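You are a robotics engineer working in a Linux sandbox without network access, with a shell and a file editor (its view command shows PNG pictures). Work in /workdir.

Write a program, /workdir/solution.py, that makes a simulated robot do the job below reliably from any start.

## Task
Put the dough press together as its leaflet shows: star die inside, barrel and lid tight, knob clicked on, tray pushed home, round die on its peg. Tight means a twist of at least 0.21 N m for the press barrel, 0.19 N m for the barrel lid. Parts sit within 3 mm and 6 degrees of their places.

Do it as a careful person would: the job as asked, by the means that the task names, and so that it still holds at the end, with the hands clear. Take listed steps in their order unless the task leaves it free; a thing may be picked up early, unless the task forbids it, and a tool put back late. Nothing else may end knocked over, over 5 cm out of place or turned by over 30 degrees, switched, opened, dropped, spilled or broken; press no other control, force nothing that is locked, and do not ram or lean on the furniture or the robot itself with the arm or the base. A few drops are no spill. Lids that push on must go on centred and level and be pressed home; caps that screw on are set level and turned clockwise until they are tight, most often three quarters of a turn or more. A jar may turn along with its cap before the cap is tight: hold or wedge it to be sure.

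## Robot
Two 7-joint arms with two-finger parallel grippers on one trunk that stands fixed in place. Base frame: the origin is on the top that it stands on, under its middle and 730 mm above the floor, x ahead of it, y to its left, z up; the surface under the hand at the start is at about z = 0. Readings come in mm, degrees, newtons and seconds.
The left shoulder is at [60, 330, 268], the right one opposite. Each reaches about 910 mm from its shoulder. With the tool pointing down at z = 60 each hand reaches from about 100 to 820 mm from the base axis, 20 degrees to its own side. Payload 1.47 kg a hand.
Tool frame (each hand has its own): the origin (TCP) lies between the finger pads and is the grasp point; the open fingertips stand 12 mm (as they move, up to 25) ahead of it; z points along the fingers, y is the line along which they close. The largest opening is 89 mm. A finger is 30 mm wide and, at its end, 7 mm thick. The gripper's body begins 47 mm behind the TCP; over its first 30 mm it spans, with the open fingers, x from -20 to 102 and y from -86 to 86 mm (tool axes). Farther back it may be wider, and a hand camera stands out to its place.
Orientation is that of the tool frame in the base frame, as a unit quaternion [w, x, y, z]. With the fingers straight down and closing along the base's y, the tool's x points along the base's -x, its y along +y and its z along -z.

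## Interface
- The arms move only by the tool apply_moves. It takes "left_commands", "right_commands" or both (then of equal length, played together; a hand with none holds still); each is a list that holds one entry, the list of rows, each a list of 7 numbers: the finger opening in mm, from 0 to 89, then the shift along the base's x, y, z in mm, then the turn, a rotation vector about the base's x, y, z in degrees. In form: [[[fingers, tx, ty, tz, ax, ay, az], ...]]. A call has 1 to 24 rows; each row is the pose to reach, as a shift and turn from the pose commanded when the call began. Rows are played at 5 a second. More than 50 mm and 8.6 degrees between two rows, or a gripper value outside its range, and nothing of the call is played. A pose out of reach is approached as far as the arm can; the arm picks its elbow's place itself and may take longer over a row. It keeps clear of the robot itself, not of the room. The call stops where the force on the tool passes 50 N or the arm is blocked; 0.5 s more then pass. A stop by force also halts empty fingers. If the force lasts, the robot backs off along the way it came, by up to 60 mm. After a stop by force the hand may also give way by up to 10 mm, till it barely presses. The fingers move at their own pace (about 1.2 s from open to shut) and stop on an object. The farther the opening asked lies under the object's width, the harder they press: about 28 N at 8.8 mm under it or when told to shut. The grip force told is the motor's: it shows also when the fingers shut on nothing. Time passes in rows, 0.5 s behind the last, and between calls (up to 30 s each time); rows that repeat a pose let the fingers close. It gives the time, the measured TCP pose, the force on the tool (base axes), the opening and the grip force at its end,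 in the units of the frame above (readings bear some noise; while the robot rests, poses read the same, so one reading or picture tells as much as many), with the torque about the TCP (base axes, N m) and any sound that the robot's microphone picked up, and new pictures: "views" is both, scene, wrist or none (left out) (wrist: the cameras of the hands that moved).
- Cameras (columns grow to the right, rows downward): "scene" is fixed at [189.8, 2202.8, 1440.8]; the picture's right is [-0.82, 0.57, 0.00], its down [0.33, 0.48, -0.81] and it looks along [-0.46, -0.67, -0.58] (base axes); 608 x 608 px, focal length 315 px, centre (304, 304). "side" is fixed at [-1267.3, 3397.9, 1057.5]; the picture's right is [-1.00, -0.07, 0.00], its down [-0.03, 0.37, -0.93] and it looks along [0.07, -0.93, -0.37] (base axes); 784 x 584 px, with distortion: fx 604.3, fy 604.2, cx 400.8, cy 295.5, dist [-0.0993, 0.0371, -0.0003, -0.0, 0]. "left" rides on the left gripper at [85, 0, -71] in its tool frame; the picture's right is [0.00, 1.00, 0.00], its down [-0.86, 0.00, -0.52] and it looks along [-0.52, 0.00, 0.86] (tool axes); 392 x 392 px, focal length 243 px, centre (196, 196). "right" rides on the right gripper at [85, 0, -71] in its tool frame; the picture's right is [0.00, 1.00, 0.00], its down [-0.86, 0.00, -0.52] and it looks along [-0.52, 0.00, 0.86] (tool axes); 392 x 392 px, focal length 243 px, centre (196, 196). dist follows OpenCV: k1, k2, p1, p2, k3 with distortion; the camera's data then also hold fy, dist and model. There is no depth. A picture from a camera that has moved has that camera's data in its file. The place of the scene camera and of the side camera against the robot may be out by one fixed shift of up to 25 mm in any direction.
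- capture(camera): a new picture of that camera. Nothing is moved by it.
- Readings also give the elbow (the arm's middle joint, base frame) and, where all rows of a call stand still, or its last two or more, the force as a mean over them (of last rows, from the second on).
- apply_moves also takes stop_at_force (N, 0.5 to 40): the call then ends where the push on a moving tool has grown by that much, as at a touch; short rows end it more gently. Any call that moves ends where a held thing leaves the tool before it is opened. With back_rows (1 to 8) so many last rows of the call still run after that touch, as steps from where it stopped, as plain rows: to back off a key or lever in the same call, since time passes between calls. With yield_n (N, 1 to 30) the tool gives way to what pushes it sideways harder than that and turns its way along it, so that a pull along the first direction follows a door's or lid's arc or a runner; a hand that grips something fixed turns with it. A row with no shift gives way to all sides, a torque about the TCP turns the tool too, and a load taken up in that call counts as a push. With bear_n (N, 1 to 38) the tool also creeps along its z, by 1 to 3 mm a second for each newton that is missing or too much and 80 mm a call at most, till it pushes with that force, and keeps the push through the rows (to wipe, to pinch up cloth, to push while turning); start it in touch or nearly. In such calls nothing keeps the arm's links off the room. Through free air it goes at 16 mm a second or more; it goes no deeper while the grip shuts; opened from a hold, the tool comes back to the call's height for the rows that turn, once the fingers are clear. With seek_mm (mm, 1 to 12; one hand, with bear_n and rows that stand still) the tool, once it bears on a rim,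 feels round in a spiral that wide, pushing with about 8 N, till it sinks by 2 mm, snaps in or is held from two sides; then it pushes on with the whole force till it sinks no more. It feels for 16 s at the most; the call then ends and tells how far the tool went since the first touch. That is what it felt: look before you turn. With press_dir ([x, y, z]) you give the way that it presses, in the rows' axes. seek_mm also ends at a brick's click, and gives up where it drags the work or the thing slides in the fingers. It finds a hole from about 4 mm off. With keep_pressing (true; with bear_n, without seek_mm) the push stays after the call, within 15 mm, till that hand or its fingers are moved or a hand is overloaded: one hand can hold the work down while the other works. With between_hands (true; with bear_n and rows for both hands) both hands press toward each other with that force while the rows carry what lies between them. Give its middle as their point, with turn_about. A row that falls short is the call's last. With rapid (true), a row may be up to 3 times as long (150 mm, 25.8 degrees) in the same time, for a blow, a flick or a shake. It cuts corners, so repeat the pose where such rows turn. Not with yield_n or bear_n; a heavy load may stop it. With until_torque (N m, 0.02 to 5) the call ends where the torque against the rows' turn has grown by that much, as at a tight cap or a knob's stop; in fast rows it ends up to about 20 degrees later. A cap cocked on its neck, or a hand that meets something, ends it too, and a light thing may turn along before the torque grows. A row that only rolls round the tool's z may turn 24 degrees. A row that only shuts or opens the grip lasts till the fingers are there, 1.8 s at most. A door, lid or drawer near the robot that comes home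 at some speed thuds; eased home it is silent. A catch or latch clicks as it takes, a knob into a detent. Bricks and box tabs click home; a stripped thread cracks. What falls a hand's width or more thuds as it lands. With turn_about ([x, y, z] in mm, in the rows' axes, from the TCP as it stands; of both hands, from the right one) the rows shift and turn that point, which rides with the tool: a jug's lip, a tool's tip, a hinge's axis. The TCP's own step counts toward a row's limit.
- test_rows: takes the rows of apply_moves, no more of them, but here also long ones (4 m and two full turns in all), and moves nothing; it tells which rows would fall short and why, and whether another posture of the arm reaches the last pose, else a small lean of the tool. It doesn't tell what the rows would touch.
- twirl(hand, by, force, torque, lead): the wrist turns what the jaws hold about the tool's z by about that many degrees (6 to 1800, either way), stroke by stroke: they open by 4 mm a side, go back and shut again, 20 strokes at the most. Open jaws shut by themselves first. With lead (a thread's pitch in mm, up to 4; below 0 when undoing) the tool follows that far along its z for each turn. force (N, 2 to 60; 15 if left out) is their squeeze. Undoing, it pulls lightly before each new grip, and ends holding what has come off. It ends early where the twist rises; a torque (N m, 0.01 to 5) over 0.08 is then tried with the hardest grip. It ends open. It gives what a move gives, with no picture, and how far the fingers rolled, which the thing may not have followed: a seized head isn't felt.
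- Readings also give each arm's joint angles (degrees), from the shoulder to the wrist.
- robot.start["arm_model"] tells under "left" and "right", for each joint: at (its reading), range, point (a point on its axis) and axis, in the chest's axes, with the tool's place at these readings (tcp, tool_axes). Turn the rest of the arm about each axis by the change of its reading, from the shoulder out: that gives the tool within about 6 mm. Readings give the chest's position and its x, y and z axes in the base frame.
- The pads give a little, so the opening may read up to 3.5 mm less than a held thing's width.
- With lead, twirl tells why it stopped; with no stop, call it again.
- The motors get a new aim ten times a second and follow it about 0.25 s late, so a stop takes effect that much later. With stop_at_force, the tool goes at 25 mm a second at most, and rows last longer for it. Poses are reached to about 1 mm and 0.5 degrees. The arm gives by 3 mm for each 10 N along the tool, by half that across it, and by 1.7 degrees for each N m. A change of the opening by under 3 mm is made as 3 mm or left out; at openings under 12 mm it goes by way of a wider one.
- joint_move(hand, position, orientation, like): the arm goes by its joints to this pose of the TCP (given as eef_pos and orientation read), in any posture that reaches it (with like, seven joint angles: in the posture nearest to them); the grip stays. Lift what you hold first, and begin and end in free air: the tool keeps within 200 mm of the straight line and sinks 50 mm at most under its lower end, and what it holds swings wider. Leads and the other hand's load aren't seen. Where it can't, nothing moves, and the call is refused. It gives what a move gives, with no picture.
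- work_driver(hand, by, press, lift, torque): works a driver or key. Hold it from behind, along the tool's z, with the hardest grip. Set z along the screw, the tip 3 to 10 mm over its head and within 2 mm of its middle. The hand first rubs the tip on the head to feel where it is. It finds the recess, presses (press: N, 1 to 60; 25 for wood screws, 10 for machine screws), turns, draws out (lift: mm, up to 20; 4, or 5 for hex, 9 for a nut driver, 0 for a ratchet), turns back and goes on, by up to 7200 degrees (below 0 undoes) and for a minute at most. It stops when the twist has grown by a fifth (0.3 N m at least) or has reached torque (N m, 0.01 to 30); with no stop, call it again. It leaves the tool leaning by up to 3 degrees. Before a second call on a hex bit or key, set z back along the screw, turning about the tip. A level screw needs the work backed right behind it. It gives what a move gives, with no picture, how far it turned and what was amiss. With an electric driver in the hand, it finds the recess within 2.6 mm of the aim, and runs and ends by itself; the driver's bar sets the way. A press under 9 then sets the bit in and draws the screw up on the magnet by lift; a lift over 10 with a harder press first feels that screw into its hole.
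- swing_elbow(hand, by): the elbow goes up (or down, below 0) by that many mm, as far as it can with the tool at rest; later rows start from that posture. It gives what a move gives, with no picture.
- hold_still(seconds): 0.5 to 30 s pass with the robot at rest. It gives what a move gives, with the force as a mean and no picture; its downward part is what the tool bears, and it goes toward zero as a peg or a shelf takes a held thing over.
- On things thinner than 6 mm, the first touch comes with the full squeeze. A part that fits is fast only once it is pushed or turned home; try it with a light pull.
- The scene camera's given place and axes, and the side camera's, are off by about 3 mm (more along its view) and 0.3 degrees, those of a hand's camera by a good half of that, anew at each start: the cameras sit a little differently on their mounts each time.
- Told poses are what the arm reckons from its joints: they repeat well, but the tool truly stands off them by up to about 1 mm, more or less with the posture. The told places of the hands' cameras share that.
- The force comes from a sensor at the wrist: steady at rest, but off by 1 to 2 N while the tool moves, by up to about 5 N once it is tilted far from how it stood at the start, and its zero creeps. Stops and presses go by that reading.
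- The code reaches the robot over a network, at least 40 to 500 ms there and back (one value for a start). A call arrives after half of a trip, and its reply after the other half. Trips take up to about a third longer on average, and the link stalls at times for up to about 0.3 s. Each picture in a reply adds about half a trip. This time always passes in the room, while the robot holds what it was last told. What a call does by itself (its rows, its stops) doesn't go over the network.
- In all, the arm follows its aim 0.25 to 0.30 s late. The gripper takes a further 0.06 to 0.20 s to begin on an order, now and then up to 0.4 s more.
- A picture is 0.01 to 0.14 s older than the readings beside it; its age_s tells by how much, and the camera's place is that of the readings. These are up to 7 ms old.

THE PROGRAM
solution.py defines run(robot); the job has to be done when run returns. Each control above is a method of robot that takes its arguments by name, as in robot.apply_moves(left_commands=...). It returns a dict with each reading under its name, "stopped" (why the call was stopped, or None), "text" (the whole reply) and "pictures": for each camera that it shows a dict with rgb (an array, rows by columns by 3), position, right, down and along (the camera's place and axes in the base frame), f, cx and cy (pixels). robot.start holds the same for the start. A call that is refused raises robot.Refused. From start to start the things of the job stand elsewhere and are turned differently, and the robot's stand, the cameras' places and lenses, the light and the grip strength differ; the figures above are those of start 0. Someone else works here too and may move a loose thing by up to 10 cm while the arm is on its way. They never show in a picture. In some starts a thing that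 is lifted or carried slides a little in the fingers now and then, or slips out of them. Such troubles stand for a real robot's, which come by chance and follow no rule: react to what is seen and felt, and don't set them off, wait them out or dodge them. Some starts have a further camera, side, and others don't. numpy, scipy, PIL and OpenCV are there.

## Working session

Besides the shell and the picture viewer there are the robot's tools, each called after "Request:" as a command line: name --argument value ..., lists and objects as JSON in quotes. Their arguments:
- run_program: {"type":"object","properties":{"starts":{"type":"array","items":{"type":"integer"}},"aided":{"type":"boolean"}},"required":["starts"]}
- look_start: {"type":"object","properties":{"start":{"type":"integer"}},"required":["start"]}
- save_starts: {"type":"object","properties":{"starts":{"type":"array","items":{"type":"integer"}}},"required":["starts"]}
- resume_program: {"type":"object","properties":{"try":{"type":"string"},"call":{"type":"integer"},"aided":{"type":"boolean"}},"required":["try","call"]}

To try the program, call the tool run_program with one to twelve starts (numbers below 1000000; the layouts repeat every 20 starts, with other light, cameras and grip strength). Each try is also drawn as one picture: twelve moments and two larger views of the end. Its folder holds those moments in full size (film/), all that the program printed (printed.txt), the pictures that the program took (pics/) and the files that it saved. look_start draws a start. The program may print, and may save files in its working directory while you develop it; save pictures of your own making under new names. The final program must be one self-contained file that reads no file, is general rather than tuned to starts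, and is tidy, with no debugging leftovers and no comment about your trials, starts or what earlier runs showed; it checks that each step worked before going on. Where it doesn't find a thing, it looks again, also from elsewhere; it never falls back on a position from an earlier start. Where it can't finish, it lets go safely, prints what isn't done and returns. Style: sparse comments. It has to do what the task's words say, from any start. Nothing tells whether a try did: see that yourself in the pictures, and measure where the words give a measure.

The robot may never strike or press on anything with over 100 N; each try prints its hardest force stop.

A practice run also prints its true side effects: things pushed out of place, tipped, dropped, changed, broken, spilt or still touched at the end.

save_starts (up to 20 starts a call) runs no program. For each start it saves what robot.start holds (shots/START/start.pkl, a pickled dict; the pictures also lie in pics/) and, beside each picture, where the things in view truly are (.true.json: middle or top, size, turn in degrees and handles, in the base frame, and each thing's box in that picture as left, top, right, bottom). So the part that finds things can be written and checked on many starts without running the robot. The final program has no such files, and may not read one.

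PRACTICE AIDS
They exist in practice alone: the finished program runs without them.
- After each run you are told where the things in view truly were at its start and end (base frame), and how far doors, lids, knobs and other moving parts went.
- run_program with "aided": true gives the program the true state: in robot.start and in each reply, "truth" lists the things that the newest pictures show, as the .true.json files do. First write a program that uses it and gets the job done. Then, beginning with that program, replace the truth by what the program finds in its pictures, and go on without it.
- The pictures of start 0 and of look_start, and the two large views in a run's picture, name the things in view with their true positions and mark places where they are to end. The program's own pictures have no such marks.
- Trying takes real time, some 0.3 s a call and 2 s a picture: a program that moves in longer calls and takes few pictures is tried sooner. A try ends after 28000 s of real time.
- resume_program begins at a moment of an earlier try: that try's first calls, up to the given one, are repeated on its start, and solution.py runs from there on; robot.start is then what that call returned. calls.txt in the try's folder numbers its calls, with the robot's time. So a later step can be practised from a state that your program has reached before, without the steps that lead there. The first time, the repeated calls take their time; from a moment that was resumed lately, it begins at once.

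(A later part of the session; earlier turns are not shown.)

```bash
cd /workdir; cat dev/p0_head.py dev/p1_shapes.py dev/p2_vision.py
```

```text
"""Assemble the dough press in the leaflet's order, guided by the two wrist cameras and by touch."""
import itertools
from contextlib import suppress
from dataclasses import dataclass

import cv2
import numpy as np
from scipy.ndimage import map_coordinates
from scipy.optimize import least_squares
from scipy.spatial.transform import Rotation

X, Y, Z = np.eye(3)
HANDS = ("left", "right")
DOWN = np.diag([-1.0, 1.0, -1.0])
CAMERA_AT = np.array([85.0, 0.0, -71.0])
CAMERA_ALONG = np.array([-0.515, 0.0, 0.857])


class Trouble(Exception):
    """A step went wrong; it may be tried again."""


class Awkward(Trouble):
    """A part can't be taken as needed where it is."""


class Refusal(Trouble):
    """The robot would not take a call."""


class Blocked(Trouble):
    """An arm has no clear way."""


class Missing(Trouble):
    """A part is nowhere to be seen."""


def turn(axis, degrees):
    return Rotation.from_rotvec(np.radians(degrees) * np.asarray(axis, float)).as_matrix()


def rotvec(R):
    return np.degrees(Rotation.from_matrix(R).as_rotvec())


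def norm(v):
    return np.linalg.norm(v, axis=-1)


def heading(v):
    return float(np.degrees(np.arctan2(v[1], v[0])))


def wrap(angle, period=360.0):
    return (angle + period / 2) % period - period / 2


def tip_reach(opening):
    """How far the fingertips stand ahead of the TCP."""
    return float(np.interp(opening, [0, 12, 25, 43, 56, 70, 89], [24.2, 25.0, 25.0, 23.8, 21.5, 18.4, 12.4]))


@dataclass
class Pose:
    p: np.ndarray
    R: np.ndarray

    def __mul__(self, other):
        return Pose(self.at(other.p), self.R @ other.R)

    def at(self, points):
        return np.asarray(points, float) @ self.R.T + self.p

    def inverse(self):
        return Pose(-self.p @ self.R, self.R.T)

    def shifted(self, by):
        return Pose(self.p + by, self.R)

    def backed(self, by):
        return self.shifted(-by * self.R[:, 2])

    @property
    def tilt(self):
        return float(np.degrees(np.arccos(np.clip(self.R[2, 2], -1, 1))))


def upright(x=0.0, y=0.0, yaw=0.0, z=0.0):
    return Pose(np.array([x, y, z], float), turn(Z, yaw))


# Shapes, each a list of convex pieces in the part's own frame (origin under its foot, z up)

def lathe(*rings):
    a = np.linspace(0, 2 * np.pi, 40, endpoint=False)
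    return np.vstack([np.c_[r * np.cos(a), r * np.sin(a), np.full(len(a), z)] for r, z in rings])


def slab(x0, x1, y0, y1, z0, z1, corner=0.0):
    points = []
    for k, (x, y) in enumerate([(x1 - corner, y1 - corner), (x0 + corner, y1 - corner),
                                (x0 + corner, y0 + corner), (x1 - corner, y0 + corner)]):
        for a in np.radians(90 * k + np.linspace(0, 90, 4 if corner else 1)):
            points += [[x + corner * np.cos(a), y + corner * np.sin(a), z] for z in (z0, z1)]
    return np.array(points)


def spokes(*radii):
    return np.stack([lathe((r, 0))[::2] for r in np.linspace(*radii, 12)], 1)


@dataclass
class Part:
    """lies: the tilts at which it can rest; face: its flat top; cavity: lines across the rim of its open side."""
    colour: str
    pieces: list
    width: float
    height: float
    lies: tuple
    face: np.ndarray = None
    cavity: np.ndarray = None

    @property
    def middle(self):
        return self.height / 2 * Z

    @property
    def points(self):
        return np.vstack([(p + np.roll(p, len(p) * k // 8, 0))[::7] / 2 for p in self.pieces for k in (0, 1, 2, 4)])

    def at(self, pose):
        return [pose.at(piece) for piece in self.pieces]

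    def lowest(self, pose):
        return np.vstack(self.at(pose))[:, 2].min()

    def resting(self, R):
        """Its pose on the table, turned so, with its middle over the origin."""
        return Pose(-R @ self.middle * [1, 1, 0] - self.lowest(Pose(0 * Z, R)) * Z, R)


STAR_DIE, BARREL, PLUNGER, LID, KNOB, TRAY, ROUND_DIE = STEPS = (
    "star die", "press barrel", "plunger", "barrel lid", "palm knob", "catch tray", "round die")
DIE = [lathe((20.6, 0), (21.2, 11))], 43, 12, (0, 90), lathe((21.2, 11))
PARTS = {
    STAR_DIE: Part("yellow", *DIE),
    BARREL: Part("orange", [lathe((29.4, 0), (29.4, 24)), lathe((23, 10), (23, 85)), lathe((22, 80), (22, 104))],
                 47, 105, (0, 95, 180)),
    PLUNGER: Part("red", [lathe((12, 0), (16.7, 3.7), (17, 15.5)), lathe((5.6, 5), (5.6, 112)),
                          lathe((4, 100), (4, 123), (2, 125))], 12, 125, (0, 96)),
    LID: Part("purple", [lathe((28, 0), (27.8, 17), (27.2, 19.5))], 56, 20, (0, 90, 180), lathe((26, 19.5)),
              spokes(26, 16)),
    KNOB: Part("red", [lathe((12, 0), (18, 4), (19.7, 10), (20.2, 15), (19.5, 20), (16.5, 25), (10, 28.3), (3, 30))],
               41, 30, (0, 109, 170)),
    TRAY: Part("yellow", [np.vstack([slab(-57.3, 57.3, -27.8, 27.8, 24, 25, 7.5), slab(-55.2, 55.2, -27.6, 27.6, 0, 1, 7.5)])],
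               56, 26, (0, 90, 180), slab(-57.3, 57.3, -27.8, 27.8, 25, 25, 7.5),
               np.array([np.linspace([x, 26 * s, 26], [x, 10 * s, 26], 12) for x in range(-40, 41, 10) for s in (1, -1)])),
    ROUND_DIE: Part("green", *DIE),
}


def resting_poses(name):
    part = PARTS[name]
    turns = [turn(Y, tilt) for tilt in part.lies] + [turn(X, 90)] * (name == TRAY)
    return [part.resting(R) for R in turns]


def settled(name, pose):
    """The pose on the table that the part takes by turning as little as it can."""
    up = pose.R[2]
    ups = [turn(Z, heading(up)) @ turn(Y, tilt) @ Z for tilt in PARTS[name].lies]
    nearest = max([X, -X, Y, -Y, Z, -Z] if name == TRAY else ups, key=up.dot)
    axis = np.cross(nearest, up)
    return PARTS[name].resting(pose.R @ turn(axis / max(norm(axis), 1e-9), np.degrees(np.arcsin(norm(axis)))))


# The stand's frame: origin on the table under the neck, x toward the leaflet
PLATE_TOP, DECK_TOP, NECK_TOP, PEG_TOP = 12.0, 72.0, 87.0, 40.0
PEG = np.array([-30.0, -104.0, 0.0])
STAND = [slab(-83.7, 58.5, -142.7, 74.0, 0.5, 10.2, 4.5), slab(-82.2, 57.0, -141.2, 72.5, 0, 11.7, 3.5),
         slab(-35, 41, -62.2, 63.2, 64.5, 72.1), lathe((25.5, 72), (25.5, NECK_TOP)),
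         slab(-32, 38, 46, 58, 12, 72), slab(-32, 38, -58, -46, 12, 72)]
FITTINGS = [lathe((4, 0), (4, PEG_TOP)) + PEG, slab(-78, 41, 29, 38, 12, 20), slab(-78, 41, -38, -29, 12, 20)]
# Keep-out zone over the other kit on the bench
NEXT_KIT = [slab(-142, -40, 458, 1200, 0, 24), slab(-40, 60, 461, 1200, 0, 62), slab(60, 140, 475, 1200, 0, 138),
            slab(140, 400, 480, 1200, 0, 280)]


@dataclass
class Seat:
    """Where a part's foot ends up in the stand's frame.

    entry: the foot's height where the part first meets the press; slack: how far over its place it may be let go;
    feeler: the opening with which the fingertips can feel its top."""
    x: float
    y: float
    z: float
    entry: float
    slack: float = 2.0
    feeler: float = 0.0

    def pose(self, yaw=0.0):
        return upright(self.x, self.y, yaw, self.z)


SEATS = {STAR_DIE: Seat(0, 0, 84, NECK_TOP), BARREL: Seat(0, 0, 75, 96, 7.5, 34), PLUNGER: Seat(0, 0, 96, 180, 15),
         LID: Seat(0, 0, 166, 221, 7.5, 30), KNOB: Seat(0, 0, 209, 221, 7), TRAY: Seat(-22, 0, PLATE_TOP, 20),
         ROUND_DIE: Seat(*PEG[:2], PLATE_TOP, PEG_TOP, 10, 18)}

# The leaflet's frame: origin under the middle of its foot; it leans back by 30 degrees
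LEAN = np.tan(np.radians(30))
LEAFLET_PLAN = np.array([[LEAN * z, y, z] for y in (-152, -48) for z in (14, 75)])


# Vision

HUES = {"red": (2, 11), "orange": (22, 9), "yellow": (45, 11), "green": (133, 25),
        "blue": (222, 14), "purple": (265, 18)}


@dataclass
class Blob:
    """beside: which outline points have another colour next to them; hidden: the share of the outline out of view."""
    area: int
    centre: np.ndarray
    outline: np.ndarray
    beside: np.ndarray
    hidden: float


class View:
    """One wrist picture: its camera, its coloured blobs and their sub-pixel outlines. The screens may hide things."""

    def __init__(self, picture, tool, opening, fix=None, screens=()):
        axes = np.array([picture["right"], picture["down"], picture["along"]], float).T
        self.told = Pose(np.array(picture["position"], float), Rotation.from_matrix(axes).as_matrix())
        self.camera = self.told * fix if fix else self.told
        self.f, self.middle = float(picture["f"]), np.array([picture["cx"], picture["cy"]]) - 0.5
        self.tool = tool
        rgb = np.asarray(picture["rgb"], np.float32)[..., :3]
        top = rgb.max(2)
        grey = rgb[(top - rgb.min(2) < 0.3 * top) & (top > 50) & (top < 250)]
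        if len(grey) > 500:
            rgb = rgb / np.median(grey / grey.mean(1, keepdims=True), 0) * (160 / np.percentile(grey, 70))
        self.rgb = cv2.GaussianBlur(rgb.astype(np.float32), (0, 0), 0.7)
        self.hue, self.saturation, self.value = cv2.split(cv2.cvtColor(self.rgb, cv2.COLOR_RGB2HSV))
        self.coloured = (self.saturation > 0.3) & (self.saturation * self.value > 16)
        self.blind = self.finger_mask(opening)
        self.screens, self.screened = screens, self.paint(screens)
        self.cache = {}

    def project(self, points, camera=None):
        c = camera or self.camera
        d = (np.asarray(points, float) - c.p) @ c.R
        return self.middle + self.f * d[..., :2] / np.maximum(d[..., 2:], 8.0)

    def ray(self, pixel):
        way = self.camera.R @ np.r_[(pixel - self.middle) / self.f, 1]
        return way / norm(way)

    def on_level(self, pixel, z):
        way = self.ray(pixel)
        return self.camera.p + way * (z - self.camera.p[2]) / min(way[2], -0.02)

    def scale(self, point):
        """Millimetres to a pixel at this point."""
        return norm(point - self.camera.p) / self.f

    def sample(self, image, points):
        pixels = self.project(points)
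        return map_coordinates(image.astype(float), [pixels[..., 1], pixels[..., 0]], order=1, mode="nearest")

    def paint(self, pieces):
        mask = np.zeros(self.hue.shape, np.uint8)
        for piece in pieces:
            hull = cv2.convexHull(np.clip(self.project(piece), -4000, 4000).astype(np.float32))
            cv2.fillConvexPoly(mask, np.round(hull * 8).astype(np.int32), 1, shift=3)
        return mask > 0

    def finger_mask(self, opening):
        tip, g = tip_reach(opening), opening / 2
        pieces = [slab(-16, 16, g, g + 8, tip - 15, tip), slab(-16, 16, g, g + 15, tip - 52, tip - 13),
                  slab(-16, 16, g - 3, g + 25, tip - 75, tip - 45), slab(-9, 9, g, g + 48, tip - 90, tip - 55)]
        near = self.paint([self.tool.at(p * [1, s, 1]) for p in pieces for s in (1, -1)])
        near = cv2.dilate(near.astype(np.uint8), np.ones((17, 17), np.uint8)) > 0
        dark = (self.value < 62) & (self.saturation * self.value < 14)
        mask = (near & dark).astype(np.uint8)
        mask = cv2.dilate(cv2.morphologyEx(mask, cv2.MORPH_OPEN, np.ones((3, 3), np.uint8)), np.ones((9, 9), np.uint8))
        mask[:3], mask[-14:], mask[:, :3], mask[:, -3:] = 1, 1, 1, 1
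        return mask > 0

    def mask(self, colour):
        hue, spread = HUES[colour]
        return self.coloured & (np.abs(wrap(self.hue - hue)) < spread)

    def blobs(self, colour):
        if colour not in self.cache:
            mask = cv2.morphologyEx(self.mask(colour).astype(np.uint8), cv2.MORPH_OPEN, np.ones((3, 3), np.uint8))
            contours, _ = cv2.findContours(mask, cv2.RETR_EXTERNAL, cv2.CHAIN_APPROX_NONE)
            self.cache[colour] = [self.blob(c[:, 0]) for c in contours
                                  if cv2.contourArea(c) >= 30 and not self.is_shade(c, colour)]
        return self.cache[colour]

    def is_shade(self, contour, colour):
        """Whether this is only a darker or lighter patch on something of the next colour."""
        ring = cv2.drawContours(np.zeros(self.hue.shape, np.uint8), [contour], 0, 1, 7)
        ring = (cv2.drawContours(ring, [contour], 0, 0, -1) > 0) & ~self.blind & ~self.mask(colour)
        akin = ring & (self.saturation > 0.6) & (np.abs(wrap(self.hue - HUES[colour][0])) < 25)
        return akin.sum() > 0.4 * ring.sum()

    def blob(self, contour):
        points = contour.astype(float)
        moments = cv2.moments(contour)
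        centre = np.array([moments["m10"], moments["m01"]]) / moments["m00"]
        along = np.roll(points, -3, 0) - np.roll(points, 3, 0)
        out = np.c_[-along[:, 1], along[:, 0]] / np.maximum(norm(along), 1e-6)[:, None]
        steps = np.arange(-4.0, 3.6, 0.5)
        line = points[:, None] + steps[:, None] * out[:, None]
        rgb = np.stack([map_coordinates(self.rgb[..., k], [line[..., 1], line[..., 0]], order=1, mode="nearest")
                        for k in range(3)], -1)
        chroma = rgb - rgb.mean(-1, keepdims=True)
        inner, outer = chroma[:, :4].mean(1), chroma[:, -2:].mean(1)
        contrast = norm(inner - outer)
        level = np.einsum("nsk,nk->ns", chroma - outer[:, None], inner - outer) / np.maximum(contrast, 1)[:, None] ** 2
        edge = steps[3] + 0.5 * (np.clip((level[:, 3:] - 0.2) / 0.6, 0, 1).sum(1) - 0.5)
        seen = ~self.blind[contour[:, 1], contour[:, 0]]
        good = seen & (contrast > 8)
        return Blob(int(moments["m00"]), centre, (points + edge[:, None] * out)[good], norm(outer[good]) > 20,
                    1 - seen.mean())

    def misfit(self, pixels, pieces, camera=None):
        """Signed distance, in pixels, from the silhouette of these pieces."""
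        best = np.full(len(pixels), np.inf)
        for piece in pieces:
            flat = self.project(piece, camera)
            hull = flat[cv2.convexHull(flat.astype(np.float32), returnPoints=False)[:, 0]]
            edges = np.roll(hull, -1, 0) - hull
            normals = np.c_[edges[:, 1], -edges[:, 0]] / np.maximum(norm(edges), 1e-9)[:, None]
            best = np.minimum(best, (pixels @ normals.T - (hull * normals).sum(1)).max(1))
        return best
```

```bash
cd /workdir; cat dev/p3_arm.py dev/p4_motion.py
```

```text
# Kinematics and clearance

# Balls that cover the right arm at its zero readings, from its foot: link, x, y, z, radius
ARM_BALLS = np.array([
    (0, 0, 0, 200, 52), (0, 0, 15, 267, 62), (1, 0, 85, 267, 58), (1, 0, 85, 330, 52), (1, 0, 60, 385, 52),
    (1, 0, 10, 420, 55), (2, 0, 0, 470, 50), (2, 25, 5, 520, 52), (2, 52, 15, 560, 72), (3, 52, -75, 560, 75),
    (3, 25, -85, 610, 38), (3, 0, -70, 650, 38), (3, -25, 0, 640, 46), (3, -25, 0, 680, 47), (3, -25, 0, 725, 46),
    (4, -25, 0, 775, 44), (4, -25, -35, 815, 40), (4, -25, -70, 855, 36), (4, -25, -70, 904, 45),
    (5, -25, 0, 904, 42), (5, -65, 0, 905, 48), (5, -101, 0, 895, 44), (5, -101, 0, 945, 42),
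    (5, -101, 0, 985, 40)], float)
GRIPPER_BALLS = np.array([(0, 0, -5, 42), (0, 50, -55, 40), (0, -50, -55, 40), (0, 0, -90, 55), (0, 0, -150, 48),
                          (90, 0, -84, 28), (-46, 0, -98, 27)], float)
# The camera post between the arms
POST_FOOT = [lathe((54, 0), (54, 62)), lathe((40, 62), (40, 90)), slab(-100, 70, -25, 25, 88, 107)]
POST = [-22, 0, 107], [-120, 0, 800], 34
# The joint angles within which the arms are kept
COMFORT = np.array([[-80, -62, -85, 15, -115, -25, -170], [125, 85, 85, 178, 115, 155, 170]], float)
LINK = np.r_[ARM_BALLS[:, 0], np.full(len(GRIPPER_BALLS), 7)].astype(int)
RADII = np.r_[ARM_BALLS[:, 4], GRIPPER_BALLS[:, 3]]


def hand_balls(opening):
    """Balls that cover the gripper and its camera in the tool frame: x, y, z, radius."""
    tip, g = tip_reach(opening), opening / 2
    side = [(x, g + 3.5, tip - z, 3.8) for x in (-12, -4, 4, 12) for z in (4, 11)]
    side += [(x, g + 7.5, tip - z, 8) for x in (-8, 8) for z in (21, 33, 45)]
    side += [(0, g + 16, tip - 50, 11), (0, g + 27, tip - 64, 11), (0, g + 38, tip - 80, 11), (0, g + 24, -80, 12),
             (3, 27, -75, 27), (0, 15, -102, 37), (0, 8, -135, 41), (0, 48, -168, 13)]
    side += [(x, y, -58, 12) for x in (-10, 17) for y in (13, 39)]
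    middle = [(0, 0, -166, 42), (-46, 0, -98, 26), (90, 0, -84, 25), (58, 0, -110, 14)]
    return np.array(side + [(x, -y, z, r) for x, y, z, r in side] + middle, float)


class Arm:
    def __init__(self, start, hand):
        model = start["arm_model"][hand]
        chest = Pose(np.array(start["chest position"], float), np.array(start["chest axes"], float).T)
        self.low, self.high = np.array(model["range"], float).T
        self.set_axes(chest.at(model["point"]), np.array(model["axis"], float) @ chest.R.T)
        tool_axes = Rotation.from_matrix(chest.R @ np.array(model["tool_axes"], float).T).as_matrix()
        R, t = (a[0] for a in self.frames(-np.array(model["at"], float)))
        self.set_axes(np.einsum("jab,jb->ja", R, self.point) + t, np.einsum("jab,jb->ja", R, self.axis))
        self.tcp = Pose(t[6], R[6]) * Pose(chest.at(model["tcp"]), tool_axes)
        self.foot = self.point[0] * [1, 1, 0]
        self.inward = -np.sign(self.foot[1])
        self.centres = np.vstack([ARM_BALLS[:, 1:4] * [1, self.inward, 1] + self.foot, self.tcp.at(GRIPPER_BALLS[:, :3])])

    def set_axes(self, point, axis):
        self.point, self.axis = point, axis / norm(axis)[:, None]
        self.skew = np.array([np.cross(np.eye(3), a) for a in self.axis])

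    def frames(self, q):
        q = np.radians(np.atleast_2d(q))[..., None, None]
        steps = np.eye(3) + np.sin(q) * self.skew + (1 - np.cos(q)) * (self.skew @ self.skew)
        moves = self.point - np.einsum("njab,jb->nja", steps, self.point)
        R, t = [steps[:, 0]], [moves[:, 0]]
        for j in range(1, 7):
            t.append(t[-1] + np.einsum("nab,nb->na", R[-1], moves[:, j]))
            R.append(R[-1] @ steps[:, j])
        return np.stack(R, 1), np.stack(t, 1)

    def tool(self, q):
        R, t = self.frames(q)
        return R[:, 6] @ self.tcp.p + t[:, 6], R[:, 6] @ self.tcp.R

    def balls(self, q):
        R, t = self.frames(q)
        link = np.minimum(LINK, 6)
        return np.einsum("nmab,mb->nma", R[:, link], self.centres) + t[:, link]

    def seed(self, p, swivel):
        q = np.tile([0.0, -5, 0, 125, 0, 60, 0], (len(p), 1))
        q[:, 0] = self.inward * np.degrees(np.arctan2(*(p - self.foot)[:, 1::-1].T)) - swivel
        q[:, 2] = swivel
        return q

    def solve(self, p, axes, q, rounds=25):
        """Joint angles for many poses at once, the third joint kept as in q; and which were reached."""
        q, free = np.array(q, float), [0, 1, 3, 4, 5]
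        for _ in range(rounds):
            R, t = self.frames(q)
            at, z = R[:, 6] @ self.tcp.p + t[:, 6], R[:, 6] @ self.tcp.R[:, 2]
            error = np.concatenate([(p - at) / 300, axes[:, :, 2] - z], 1)
            if np.abs(error).max() < 3e-4:
                break
            spin = np.einsum("njab,jb->nja", R[:, free], self.axis[free])
            pivot = np.einsum("njab,jb->nja", R[:, free], self.point[free]) + t[:, free]
            J = np.concatenate([np.cross(spin, at[:, None] - pivot) / 300, np.cross(spin, z[:, None])], 2)
            step = np.linalg.solve(J @ J.transpose(0, 2, 1) + 5e-4 * np.eye(5), J @ error[..., None])[..., 0]
            q[:, free] += np.degrees(step / np.maximum(1, np.abs(step).max(1, keepdims=True) / 0.5))
            q[:, :6] = np.clip(q[:, :6], self.low[:6], self.high[:6])
        now = self.tool(q)[1]
        roll = np.degrees(np.arctan2((axes[:, :, 0] * now[:, :, 1]).sum(1), (axes[:, :, 0] * now[:, :, 0]).sum(1)))
        q[:, 6] = wrap(q[:, 6] + roll * np.sign(self.axis[6] @ self.tcp.R[:, 2]))
        return q, norm(error) < 3e-3

    def strain(self, q):
        """How awkward a posture is."""
        room = np.minimum(q - self.low, self.high - q)
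        return (np.maximum(0, 35 - room) ** 2).sum(1) / 150 + 100 * ((room < 7) | (q != np.clip(q, *COMFORT))).any(1) \
            + np.abs(q[:, 2]) / 60 + np.maximum(0, 25 - np.abs(q[:, 5])) / 5 + (np.abs(q[:, 4]) / 90) ** 2 \
            + np.maximum(0, -q[:, 1] - 45) / 10 + np.maximum(0, 45 - q[:, 3]) / 10


def solid_distance(points, pose, pieces):
    """Distance to convex pieces, each taken as its bounding box cut by its bounding cylinder."""
    local = (points - pose.p) @ pose.R
    radial = norm(local[..., :2])
    best = np.inf
    for piece in pieces:
        low, high = piece.min(0), piece.max(0)
        d = np.maximum(low - local, local - high)
        box = norm(np.maximum(d, 0)) + np.minimum(d.max(-1), 0)
        r = radial - norm(piece[:, :2]).max()
        tube = np.hypot(np.maximum(r, 0), np.maximum(d[..., 2], 0)) + np.minimum(np.maximum(r, d[..., 2]), 0)
        best = np.minimum(best, np.maximum(box, tube))
    return best


def rod_distance(points, a, b, radius):
    a, b = np.asarray(a, float), np.asarray(b, float)
    share = np.clip((points - a) @ (b - a) / ((b - a) @ (b - a)), 0, 1)
    return norm(points - a - share[..., None] * (b - a)) - radius


class Bench:
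    """What is known of the table: the stand, the leaflet and where each part is."""

    def __init__(self):
        self.stand = None
        self.leaflet = None
        self.parts = {}
        self.fitted = set()
        self.tumbled = set()
        self.last_seen = {}

    def forget(self, name, near=None):
        """The part has to be looked for again; given a place near it, it may now be any way up."""
        pose = self.parts.pop(name, None)
        self.fitted.discard(name)
        if near is not None:
            self.tumbled.add(name)
            self.last_seen[name] = near * [1, 1, 0]
        elif pose is not None:
            self.last_seen[name] = pose.at(PARTS[name].middle) * [1, 1, 0]

    def screens(self):
        """What may hide a part: the foot of the post, and the pieces of the press that stand over its plate."""
        pieces = POST_FOOT + ([] if self.stand is None else [self.stand.at(piece) for piece in STAND[2:]])
        return pieces + [piece for name in self.fitted & {BARREL, LID} for piece in PARTS[name].at(self.parts[name])]

    def grounds(self, point):
        """The heights at which the table and the stand can bear a part whose middle is here."""
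        x, y, _ = self.stand.inverse().at(point)
        return [0] + [top for piece, top in ((STAND[1], PLATE_TOP), (STAND[2], DECK_TOP))
                      if piece[:, 0].min() < x < piece[:, 0].max() and piece[:, 1].min() < y < piece[:, 1].max()]

    def possible(self, name, pose):
        """Whether the part can be there without reaching into the table or the stand."""
        points = pose.at(PARTS[name].points)
        return points[:, 2].min() > -7 and solid_distance(points, self.stand, STAND[:3] + STAND[4:]).min() > -3.5

    def leaflet_distance(self, points):
        if self.leaflet is not None:
            (x, y, z), half = np.moveaxis(points - self.leaflet.p, -1, 0), 220
        else:
            foot = 420 if self.stand is None else self.stand.p[0] + 90
            (x, y, z), half = np.moveaxis(points - foot * X, -1, 0), 2000
        d = np.stack([(LEAN * z - x) / np.hypot(1, LEAN) - 5, np.abs(y) - half, z - 268], -1)
        return norm(np.maximum(d, 0)) + np.minimum(d.max(-1), 0)

    def room_distance(self, points):
        """Distance to the walls, the leaflet and the camera post."""
        front, right = (630, -490) if self.stand is None else self.stand.p[:2] + [371, -575]
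        walls = np.minimum(front - points[..., 0], points[..., 1] - right)
        post = np.minimum(solid_distance(points, upright(), POST_FOOT), rod_distance(points, *POST))
        return np.minimum(np.minimum(walls, post), self.leaflet_distance(points))

    def clutter_distance(self, points, skip=()):
        """Distance to the stand, the parts and the kit next door."""
        if self.stand is None:
            return points[..., 2] - 150
        best = solid_distance(points, self.stand, STAND + FITTINGS)
        for name, pose in self.parts.items():
            if name not in skip:
                best = np.minimum(best, solid_distance(points, pose, PARTS[name].pieces))
        return np.minimum(best, solid_distance(points, self.stand, NEXT_KIT))


# Motion

SWIVELS = (0.0, 25.0, -25.0, 55.0, -55.0)
LIFTS = np.array([0.0, 8, 20, 35, 55, 80, 110, 135, 165, 200])
ROOM = 22.0
# Costs from here on mean that a move can't be made
BARRED = 100.0


@dataclass
class Load:
    """A held part: its pose in the tool frame, its width there, how it can rest, and what fit_slide read at first."""
    name: str
    held: Pose
    width: float
    rest: Pose
    sag: float = None


def other(hand):
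    return HANDS[hand == "left"]


def between(ours, theirs):
    """Room between two arms' balls, for many postures of the first."""
    return (norm(ours[:, :, None] - theirs) - RADII[:, None] - RADII).min((1, 2)) - 20


def placed(poses, balls, lift):
    return np.array([pose.at(balls[:, :3]) for pose in poses]) + np.reshape(lift, (-1, 1, 1)) * Z


def crowding(gap):
    """The cost of working with so little room round the gripper."""
    return np.maximum(0, 30 - gap) ** 2 / 40 + BARRED * (gap < 1.5)


class Mover:
    """Both arms: readings, clearance-checked joint moves and straight moves."""

    def __init__(self, robot):
        self.robot, self.bench = robot, Bench()
        self.state = dict(robot.start)
        self.arms = {h: Arm(robot.start, h) for h in HANDS}
        self.aim = {h: self.pose(h) for h in HANDS}
        self.opening = {h: min(89.0, self.width(h)) for h in HANDS}
        self.load = {h: None for h in HANDS}
        self.fix = {h: None for h in HANDS}
        self.parked = set()
        self.random = np.random.default_rng(0)
        self.whim, self.shunned = 0.0, []

    def call(self, control, **arguments):
        try:
            reply = getattr(self.robot, control)(**arguments)
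        except self.robot.Refused as refusal:
            raise Refusal(f"{control} was refused: {refusal}") from None
        self.state.update(reply)
        for hand, load in self.load.items():
            if load and self.width(hand) < load.width - 7:
                self.load[hand] = None
                self.bench.forget(load.name, self.pose(hand).p)
                raise Trouble(f"the {load.name} slipped out of the fingers")
        if "left the tool" in (reply["stopped"] or ""):
            self.call("hold_still", seconds=1.5)
        return reply

    def pose(self, hand):
        w, x, y, z = self.state[hand + "_orientation"]
        return Pose(np.array(self.state[hand + "_eef_pos"], float), Rotation.from_quat([x, y, z, w]).as_matrix())

    def joints(self, hand):
        return np.array(self.state[hand + "_joint angles"], float)

    def width(self, hand):
        return float(self.state[hand + "_grip_width"])

    def aimed(self, hand, goal=None):
        """Rows count from the commanded pose, so keep track of it."""
        now = self.pose(hand)
        near = goal is not None and norm(goal.p - now.p) < 2.5 and norm(rotvec(goal.R @ now.R.T)) < 1.5
        self.aim[hand] = goal if near else now

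    def play(self, hand, rows, **options):
        aim, last = self.aim[hand], rows[-1]
        commands = [[float(v) for v in (self.opening[hand], *row)] for row in rows]
        reply = self.call("apply_moves", **{hand + "_commands": [commands]}, **options)
        free = not reply["stopped"] and set(options) <= {"stop_at_force"}
        self.aimed(hand, Pose(aim.p + last[:3], turn(last[3:], 1) @ aim.R) if free else None)
        return reply

    def grip(self, hand, opening):
        self.opening[hand] = float(np.clip(opening, 0, 89))
        self.play(hand, np.zeros((2, 6)))

    def line(self, hand, goal, step, **options):
        """Straight move; returns the last reply."""
        for _ in range(20):
            now = self.aim[hand]
            way = np.r_[goal.p - now.p, rotvec(goal.R @ now.R.T)]
            count = int(np.ceil(max(norm(way[:3]) / step, norm(way[3:]) / 6, 1)))
            rows = [way * (k + 1) / count for k in range(min(count, 23))]
            reply = self.play(hand, rows + rows[-1:], **options)
            if reply["stopped"] or len(rows) == count:
                return reply
        raise Trouble(f"the {hand} hand made no headway")

    def go(self, hand, goal, step=25.0):
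        for _ in range(2):
            stopped = self.line(hand, goal, step)["stopped"]
            if stopped:
                raise Trouble(f"the {hand} hand was {stopped}")
            if norm(self.pose(hand).p - goal.p) < 3:
                return
        raise Trouble(f"the {hand} hand did not get there")

    def touch(self, hand, goal, force=5.0, step=2.0):
        """Move toward the goal till something is in the way twice at one place. Returns whether anything was."""
        last = np.inf
        for _ in range(6):
            stopped = self.line(hand, goal, step, stop_at_force=force)["stopped"]
            left = norm(self.pose(hand).p - goal.p)
            if not stopped and left > 5:
                raise Trouble(f"the {hand} hand did not get there")
            if not stopped or left > last - 0.8:
                break
            last = left
        return bool(stopped)

    def look(self, hand):
        self.call("hold_still", seconds=0.5)
        picture = self.call("capture", camera=hand)["pictures"][hand]
        return View(picture, self.pose(hand), self.width(hand), self.fix[hand], self.bench.screens())

    def headroom(self, poses, balls, lift=0.0):
        """Height of the gripper at many poses over what clears the loose parts, even if they have been shifted."""
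        centres, floor = placed(poses, balls, lift), 25.0
        for name in set(PARTS) - self.bench.fitted - {load.name for load in self.load.values() if load}:
            pose, top = self.bench.parts.get(name), PARTS[name].height
            if pose is not None:
                away = norm((centres - pose.at(PARTS[name].middle))[..., :2]) - balls[:, 3]
                top = pose.at(PARTS[name].points)[:, 2].max() - np.maximum(0, away - 130)
            floor = np.maximum(floor, top)
        return (centres[..., 2] - balls[:, 3] - floor - 30).min(1)

    def tool_balls(self, hand, load=None):
        load = load or self.load[hand]
        if load is None:
            return hand_balls(self.width(hand))
        points = load.held.at(PARTS[load.name].points)
        return np.vstack([hand_balls(load.width), np.c_[points, np.full(len(points), 3.0)]])

    def tool_gap(self, poses, balls, skip=(), lift=0.0):
        """Room between the gripper at many poses and the things on and round the table."""
        centres = placed(poses, balls, lift)
        gap = np.minimum(self.bench.room_distance(centres), self.bench.clutter_distance(centres, skip))
        for arm in self.arms.values():
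            gap = np.minimum(gap, rod_distance(centres, arm.foot, arm.foot + 260 * Z, 75))
        return (gap - balls[:, 3]).min(1)

    def lifts(self, poses, balls, least=0.0):
        """How far to lift from each of these poses so as to be in the clear."""
        lifts = LIFTS[LIFTS >= least]
        merit = [np.minimum(self.tool_gap(poses, balls, lift=lift), ROOM + 4) - 0.02 * lift
                 + 10 * np.minimum(self.headroom(poses, balls, lift), 0) for lift in lifts]
        return lifts[np.argmax(merit, 0)]

    def arm_gap(self, hand, q):
        """Room between the arm and the room, itself and both pedestals, at many postures."""
        centres = self.arms[hand].balls(q)
        gap = (self.bench.room_distance(centres) - RADII)[:, (LINK > 0) & (LINK < 7)].min(1)
        forearm = (LINK > 3) & (LINK < 7)
        low = centres[:, forearm]
        gap = np.minimum(gap, (np.minimum(self.bench.clutter_distance(low), low[..., 2]) - RADII[forearm]).min(1))
        a, b = np.nonzero((LINK[:, None] - LINK >= 3) & (LINK[:, None] >= 5) & ~((LINK[:, None] == 7) & (LINK == 4)))
        gap = np.minimum(gap, (norm(centres[:, a] - centres[:, b]) - RADII[a] - RADII[b]).min(1) + 10)
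        for side, bottom, top, radius in ((hand, 0, 200, 52), (other(hand), 0, 200, 55), (other(hand), 267, 330, 150)):
            foot = self.arms[side].foot
            rod = rod_distance(centres, foot + bottom * Z, foot + top * Z, radius)
            gap = np.minimum(gap, (rod - RADII)[:, LINK > 3].min(1))
        return gap

    def postures(self, hand, tracks):
        """For tracks of equally many poses: the best first posture of each, and the cost of following it."""
        arm, count = self.arms[hand], len(tracks)
        p = np.tile([[pose.p for pose in track] for track in tracks], (len(SWIVELS), 1, 1))
        R = np.tile([[pose.R for pose in track] for track in tracks], (len(SWIVELS), 1, 1, 1))
        q, cost, first = arm.seed(p[:, 0], np.repeat(SWIVELS, count)), np.zeros(len(p)), None
        for k in range(p.shape[1]):
            last = q
            q, reached = arm.solve(p[:, k], R[:, k], q, 10 if k else 25)
            gap = self.arm_gap(hand, q)
            cost = np.maximum(cost, arm.strain(q) + np.maximum(0, 70 - gap) ** 2 / 600 + BARRED * (~reached | (gap < 8)))
            if k:
                cost += BARRED * (np.abs(q - last).max(1) > 70)
            else:
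                first = q
        cost += np.abs(first - self.joints(hand)).max(1) / 150 + min(self.whim, 8) * self.random.random(len(cost))
        for side, posture in self.shunned:
            cost += BARRED * (side == hand) * (np.abs(first - posture).max(1) < 12)
        best = cost.reshape(-1, count).argmin(0) * count + np.arange(count)
        return first[best], cost[best]

    def cheapest(self, hand, tracks, extra=0.0):
        """Index, first posture and cost of the track that suits this arm best."""
        q, cost = self.postures(hand, tracks)
        best = int(np.argmin(cost + extra))
        return best, q[best], (cost + extra)[best]

    def path_gap(self, hand, q):
        poses, balls = [Pose(*pose) for pose in zip(*self.arms[hand].tool(q))], self.tool_balls(hand)
        theirs = self.arms[other(hand)].balls(self.joints(other(hand)))[0]
        return np.min([self.tool_gap(poses, balls), self.headroom(poses, balls) + ROOM + 5, self.arm_gap(hand, q),
                       between(self.arms[hand].balls(q), theirs)], 0)

    def route(self, hand, goal, room, gain):
        """The corners of a clear way through joint space: straight, over the top, or where two random trees meet.

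        From a tight spot at either end the way has to gain so many mm of room for each degree."""
        arm, ends = self.arms[hand], np.array([self.joints(hand), goal])
        spare = self.path_gap(hand, ends) - 3

        def reach(a, b):
            q = np.linspace(a, b, int(np.abs(a - b).max() / 3) + 2)
            needed = np.minimum(room, (spare + gain * np.abs(q[:, None] - ends).max(2)).min(1))
            blocked = self.path_gap(hand, q) < needed
            return q[max(blocked.argmax() - 2, 0)] if blocked.any() else b

        def grow(tree, aim):
            way = min(tree, key=lambda way: norm(way[-1] - aim))
            tree.append(way + [reach(way[-1], aim)])
            return tree[-1][-1]

        def pruned(way):
            k = next(k for k in range(len(way) - 1, 0, -1) if k == 1 or reach(way[0], way[k]) is way[k])
            return [way[k]] + (pruned(way[k:]) if k < len(way) - 1 else [])

        p, R = arm.tool(ends)
        raised = [arm.solve(p + lift * Z, R, ends)[0] for lift in (30, 60, 120, 200)]
        for way in [[ends[0], goal]] + [[ends[0], *pair, goal] for pair in raised]:
            if all(reach(a, b) is b for a, b in zip(way, way[1:])):
                return pruned(way)
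        trees = [[ends[0]]], [[goal]]
        for k in range(300):
            aim = ends[0] + self.random.random() * (goal - ends[0]) + self.random.normal(0, 12 + k / 8, 7)
            tip = grow(trees[k % 2], np.clip(np.clip(aim, *COMFORT), arm.low + 10, arm.high - 10))
            if grow(trees[1 - k % 2], tip) is tip:
                return pruned(trees[0][-1] + trees[1][-1][-2::-1])
        return None

    def joint_move(self, hand, q):
        p, R = (a[0] for a in self.arms[hand].tool(q))
        x, y, z, w = Rotation.from_matrix(R).as_quat()
        stopped = self.call("joint_move", hand=hand, position=p.tolist(),
                            orientation=[float(v) for v in (w, x, y, z)], like=q.tolist())["stopped"]
        self.aimed(hand, None if stopped else Pose(p, R))
        return stopped

    def leg(self, hand, q, halvings=3):
        """One joint move; where it is refused, two shorter ones; where it is stopped, back again."""
        start = self.joints(hand)
        try:
            stopped = self.joint_move(hand, q)
        except Refusal:
            if not halvings:
                raise
            self.leg(hand, (start + q) / 2, halvings - 1)
            return self.leg(hand, q, halvings - 1)
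        if stopped:
            self.joint_move(hand, start)
            raise Trouble(f"the {hand} arm was {stopped}")

    def legs(self, hand, goal):
        """Short steps to this posture. None may swing a load's tilt wide, or the arm would take a way of its own."""
        start = self.joints(hand)
        for count in itertools.count(int((np.abs(goal - start) / [45, 45, 45, 45, 60, 60, 200]).max()) + 1):
            q = np.linspace(start, goal, 2 * count + 1)
            ups = self.arms[hand].tool(q)[1][:, 2]
            arcs = ups[:-2:2] + ups[2::2]
            if not self.load[hand] or norm(ups[1::2] - arcs / norm(arcs)[:, None]).max() < 0.06:
                return q[2::2]

    def follow(self, hand, goal):
        """Go to this posture; where that can't be done, later plans keep away from it."""
        try:
            way = self.route(hand, goal, ROOM, 0.7) or self.route(hand, goal, ROOM / 2, 0.08)
            if not way:
                raise Blocked(f"there was no clear way for the {hand} arm")
            self.parked.discard(hand)
            for corner in way:
                for q in self.legs(hand, corner):
                    self.leg(hand, q)
        except (Blocked, Refusal):
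            self.shunned.append((hand, goal))
            raise

    def rise(self, hand):
        """Lift straight up till the gripper and its load are in the clear; a load under the deck is drawn out first."""
        load, stand = self.load[hand], self.bench.stand
        if load:
            tool = stand.inverse() * self.aim[hand]
            x, y, z = (tool * load.held).at(PARTS[load.name].points).T
            side, under = np.sign(tool.p[0]), x[(np.abs(x - 3) < 41) & (np.abs(y) < 46) & (z < DECK_TOP - 10)]
            if len(under):
                self.touch(hand, self.aim[hand].shifted((46 * side - under[np.argmin(side * under)]) * stand.R[:, 0]), 12, 4)
        start = self.aim[hand]
        lift = self.lifts([start], self.tool_balls(hand))[0]
        stopped = lift > 0 and self.line(hand, start.shifted(lift * Z), 20)["stopped"]
        if stopped:
            raise Trouble(f"the {hand} hand was {stopped}")

    def park(self, hand, posture):
        """Fold the arm away on its own side, clear of the other arm's way to this posture and of its work there."""
        busy = self.arms[other(hand)].balls(np.linspace(self.joints(other(hand)), posture, 6))
        busy = [*busy, *(busy[-1] + lift * Z * (LINK > 2)[:, None] for lift in (-140, -70, 60))]
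        options = np.array([(a, b, 0, d, 0, 180 - d - b - tilt, 0) for a in (40, 20, 0, -15, -35)
                            for b in (-45, -30) for d in (110, 125) for tilt in (0, 20)], float)
        options[:, 6] = np.clip(self.joints(hand)[6], -120, 120)
        options = np.vstack([self.joints(hand), options])
        ours = self.arms[hand].balls(options)
        room = np.min([between(ours, theirs) for theirs in busy], 0)
        if hand in self.parked and room[0] > min(40, room.max() - 10):
            return
        self.rise(hand)
        p = self.arms[hand].tool(options)[0]
        merit = 10 * np.minimum(np.minimum(self.path_gap(hand, options), room), 45) \
            + np.minimum(np.abs(p[:, 1]), 450) - 0.5 * p[:, 0]
        self.follow(hand, options[1 + np.argmax(merit[1:])])
        self.parked.add(hand)

    def travel(self, hand, posture, opening=None):
        self.rise(hand)
        if opening is not None and opening < self.opening[hand]:
            self.grip(hand, opening)
        try:
            self.park(other(hand), posture)
        except Blocked:
            self.park(hand, self.joints(other(hand)))
            self.park(other(hand), posture)
        self.follow(hand, posture)
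        if opening is not None and opening > self.opening[hand]:
            self.grip(hand, opening)
```

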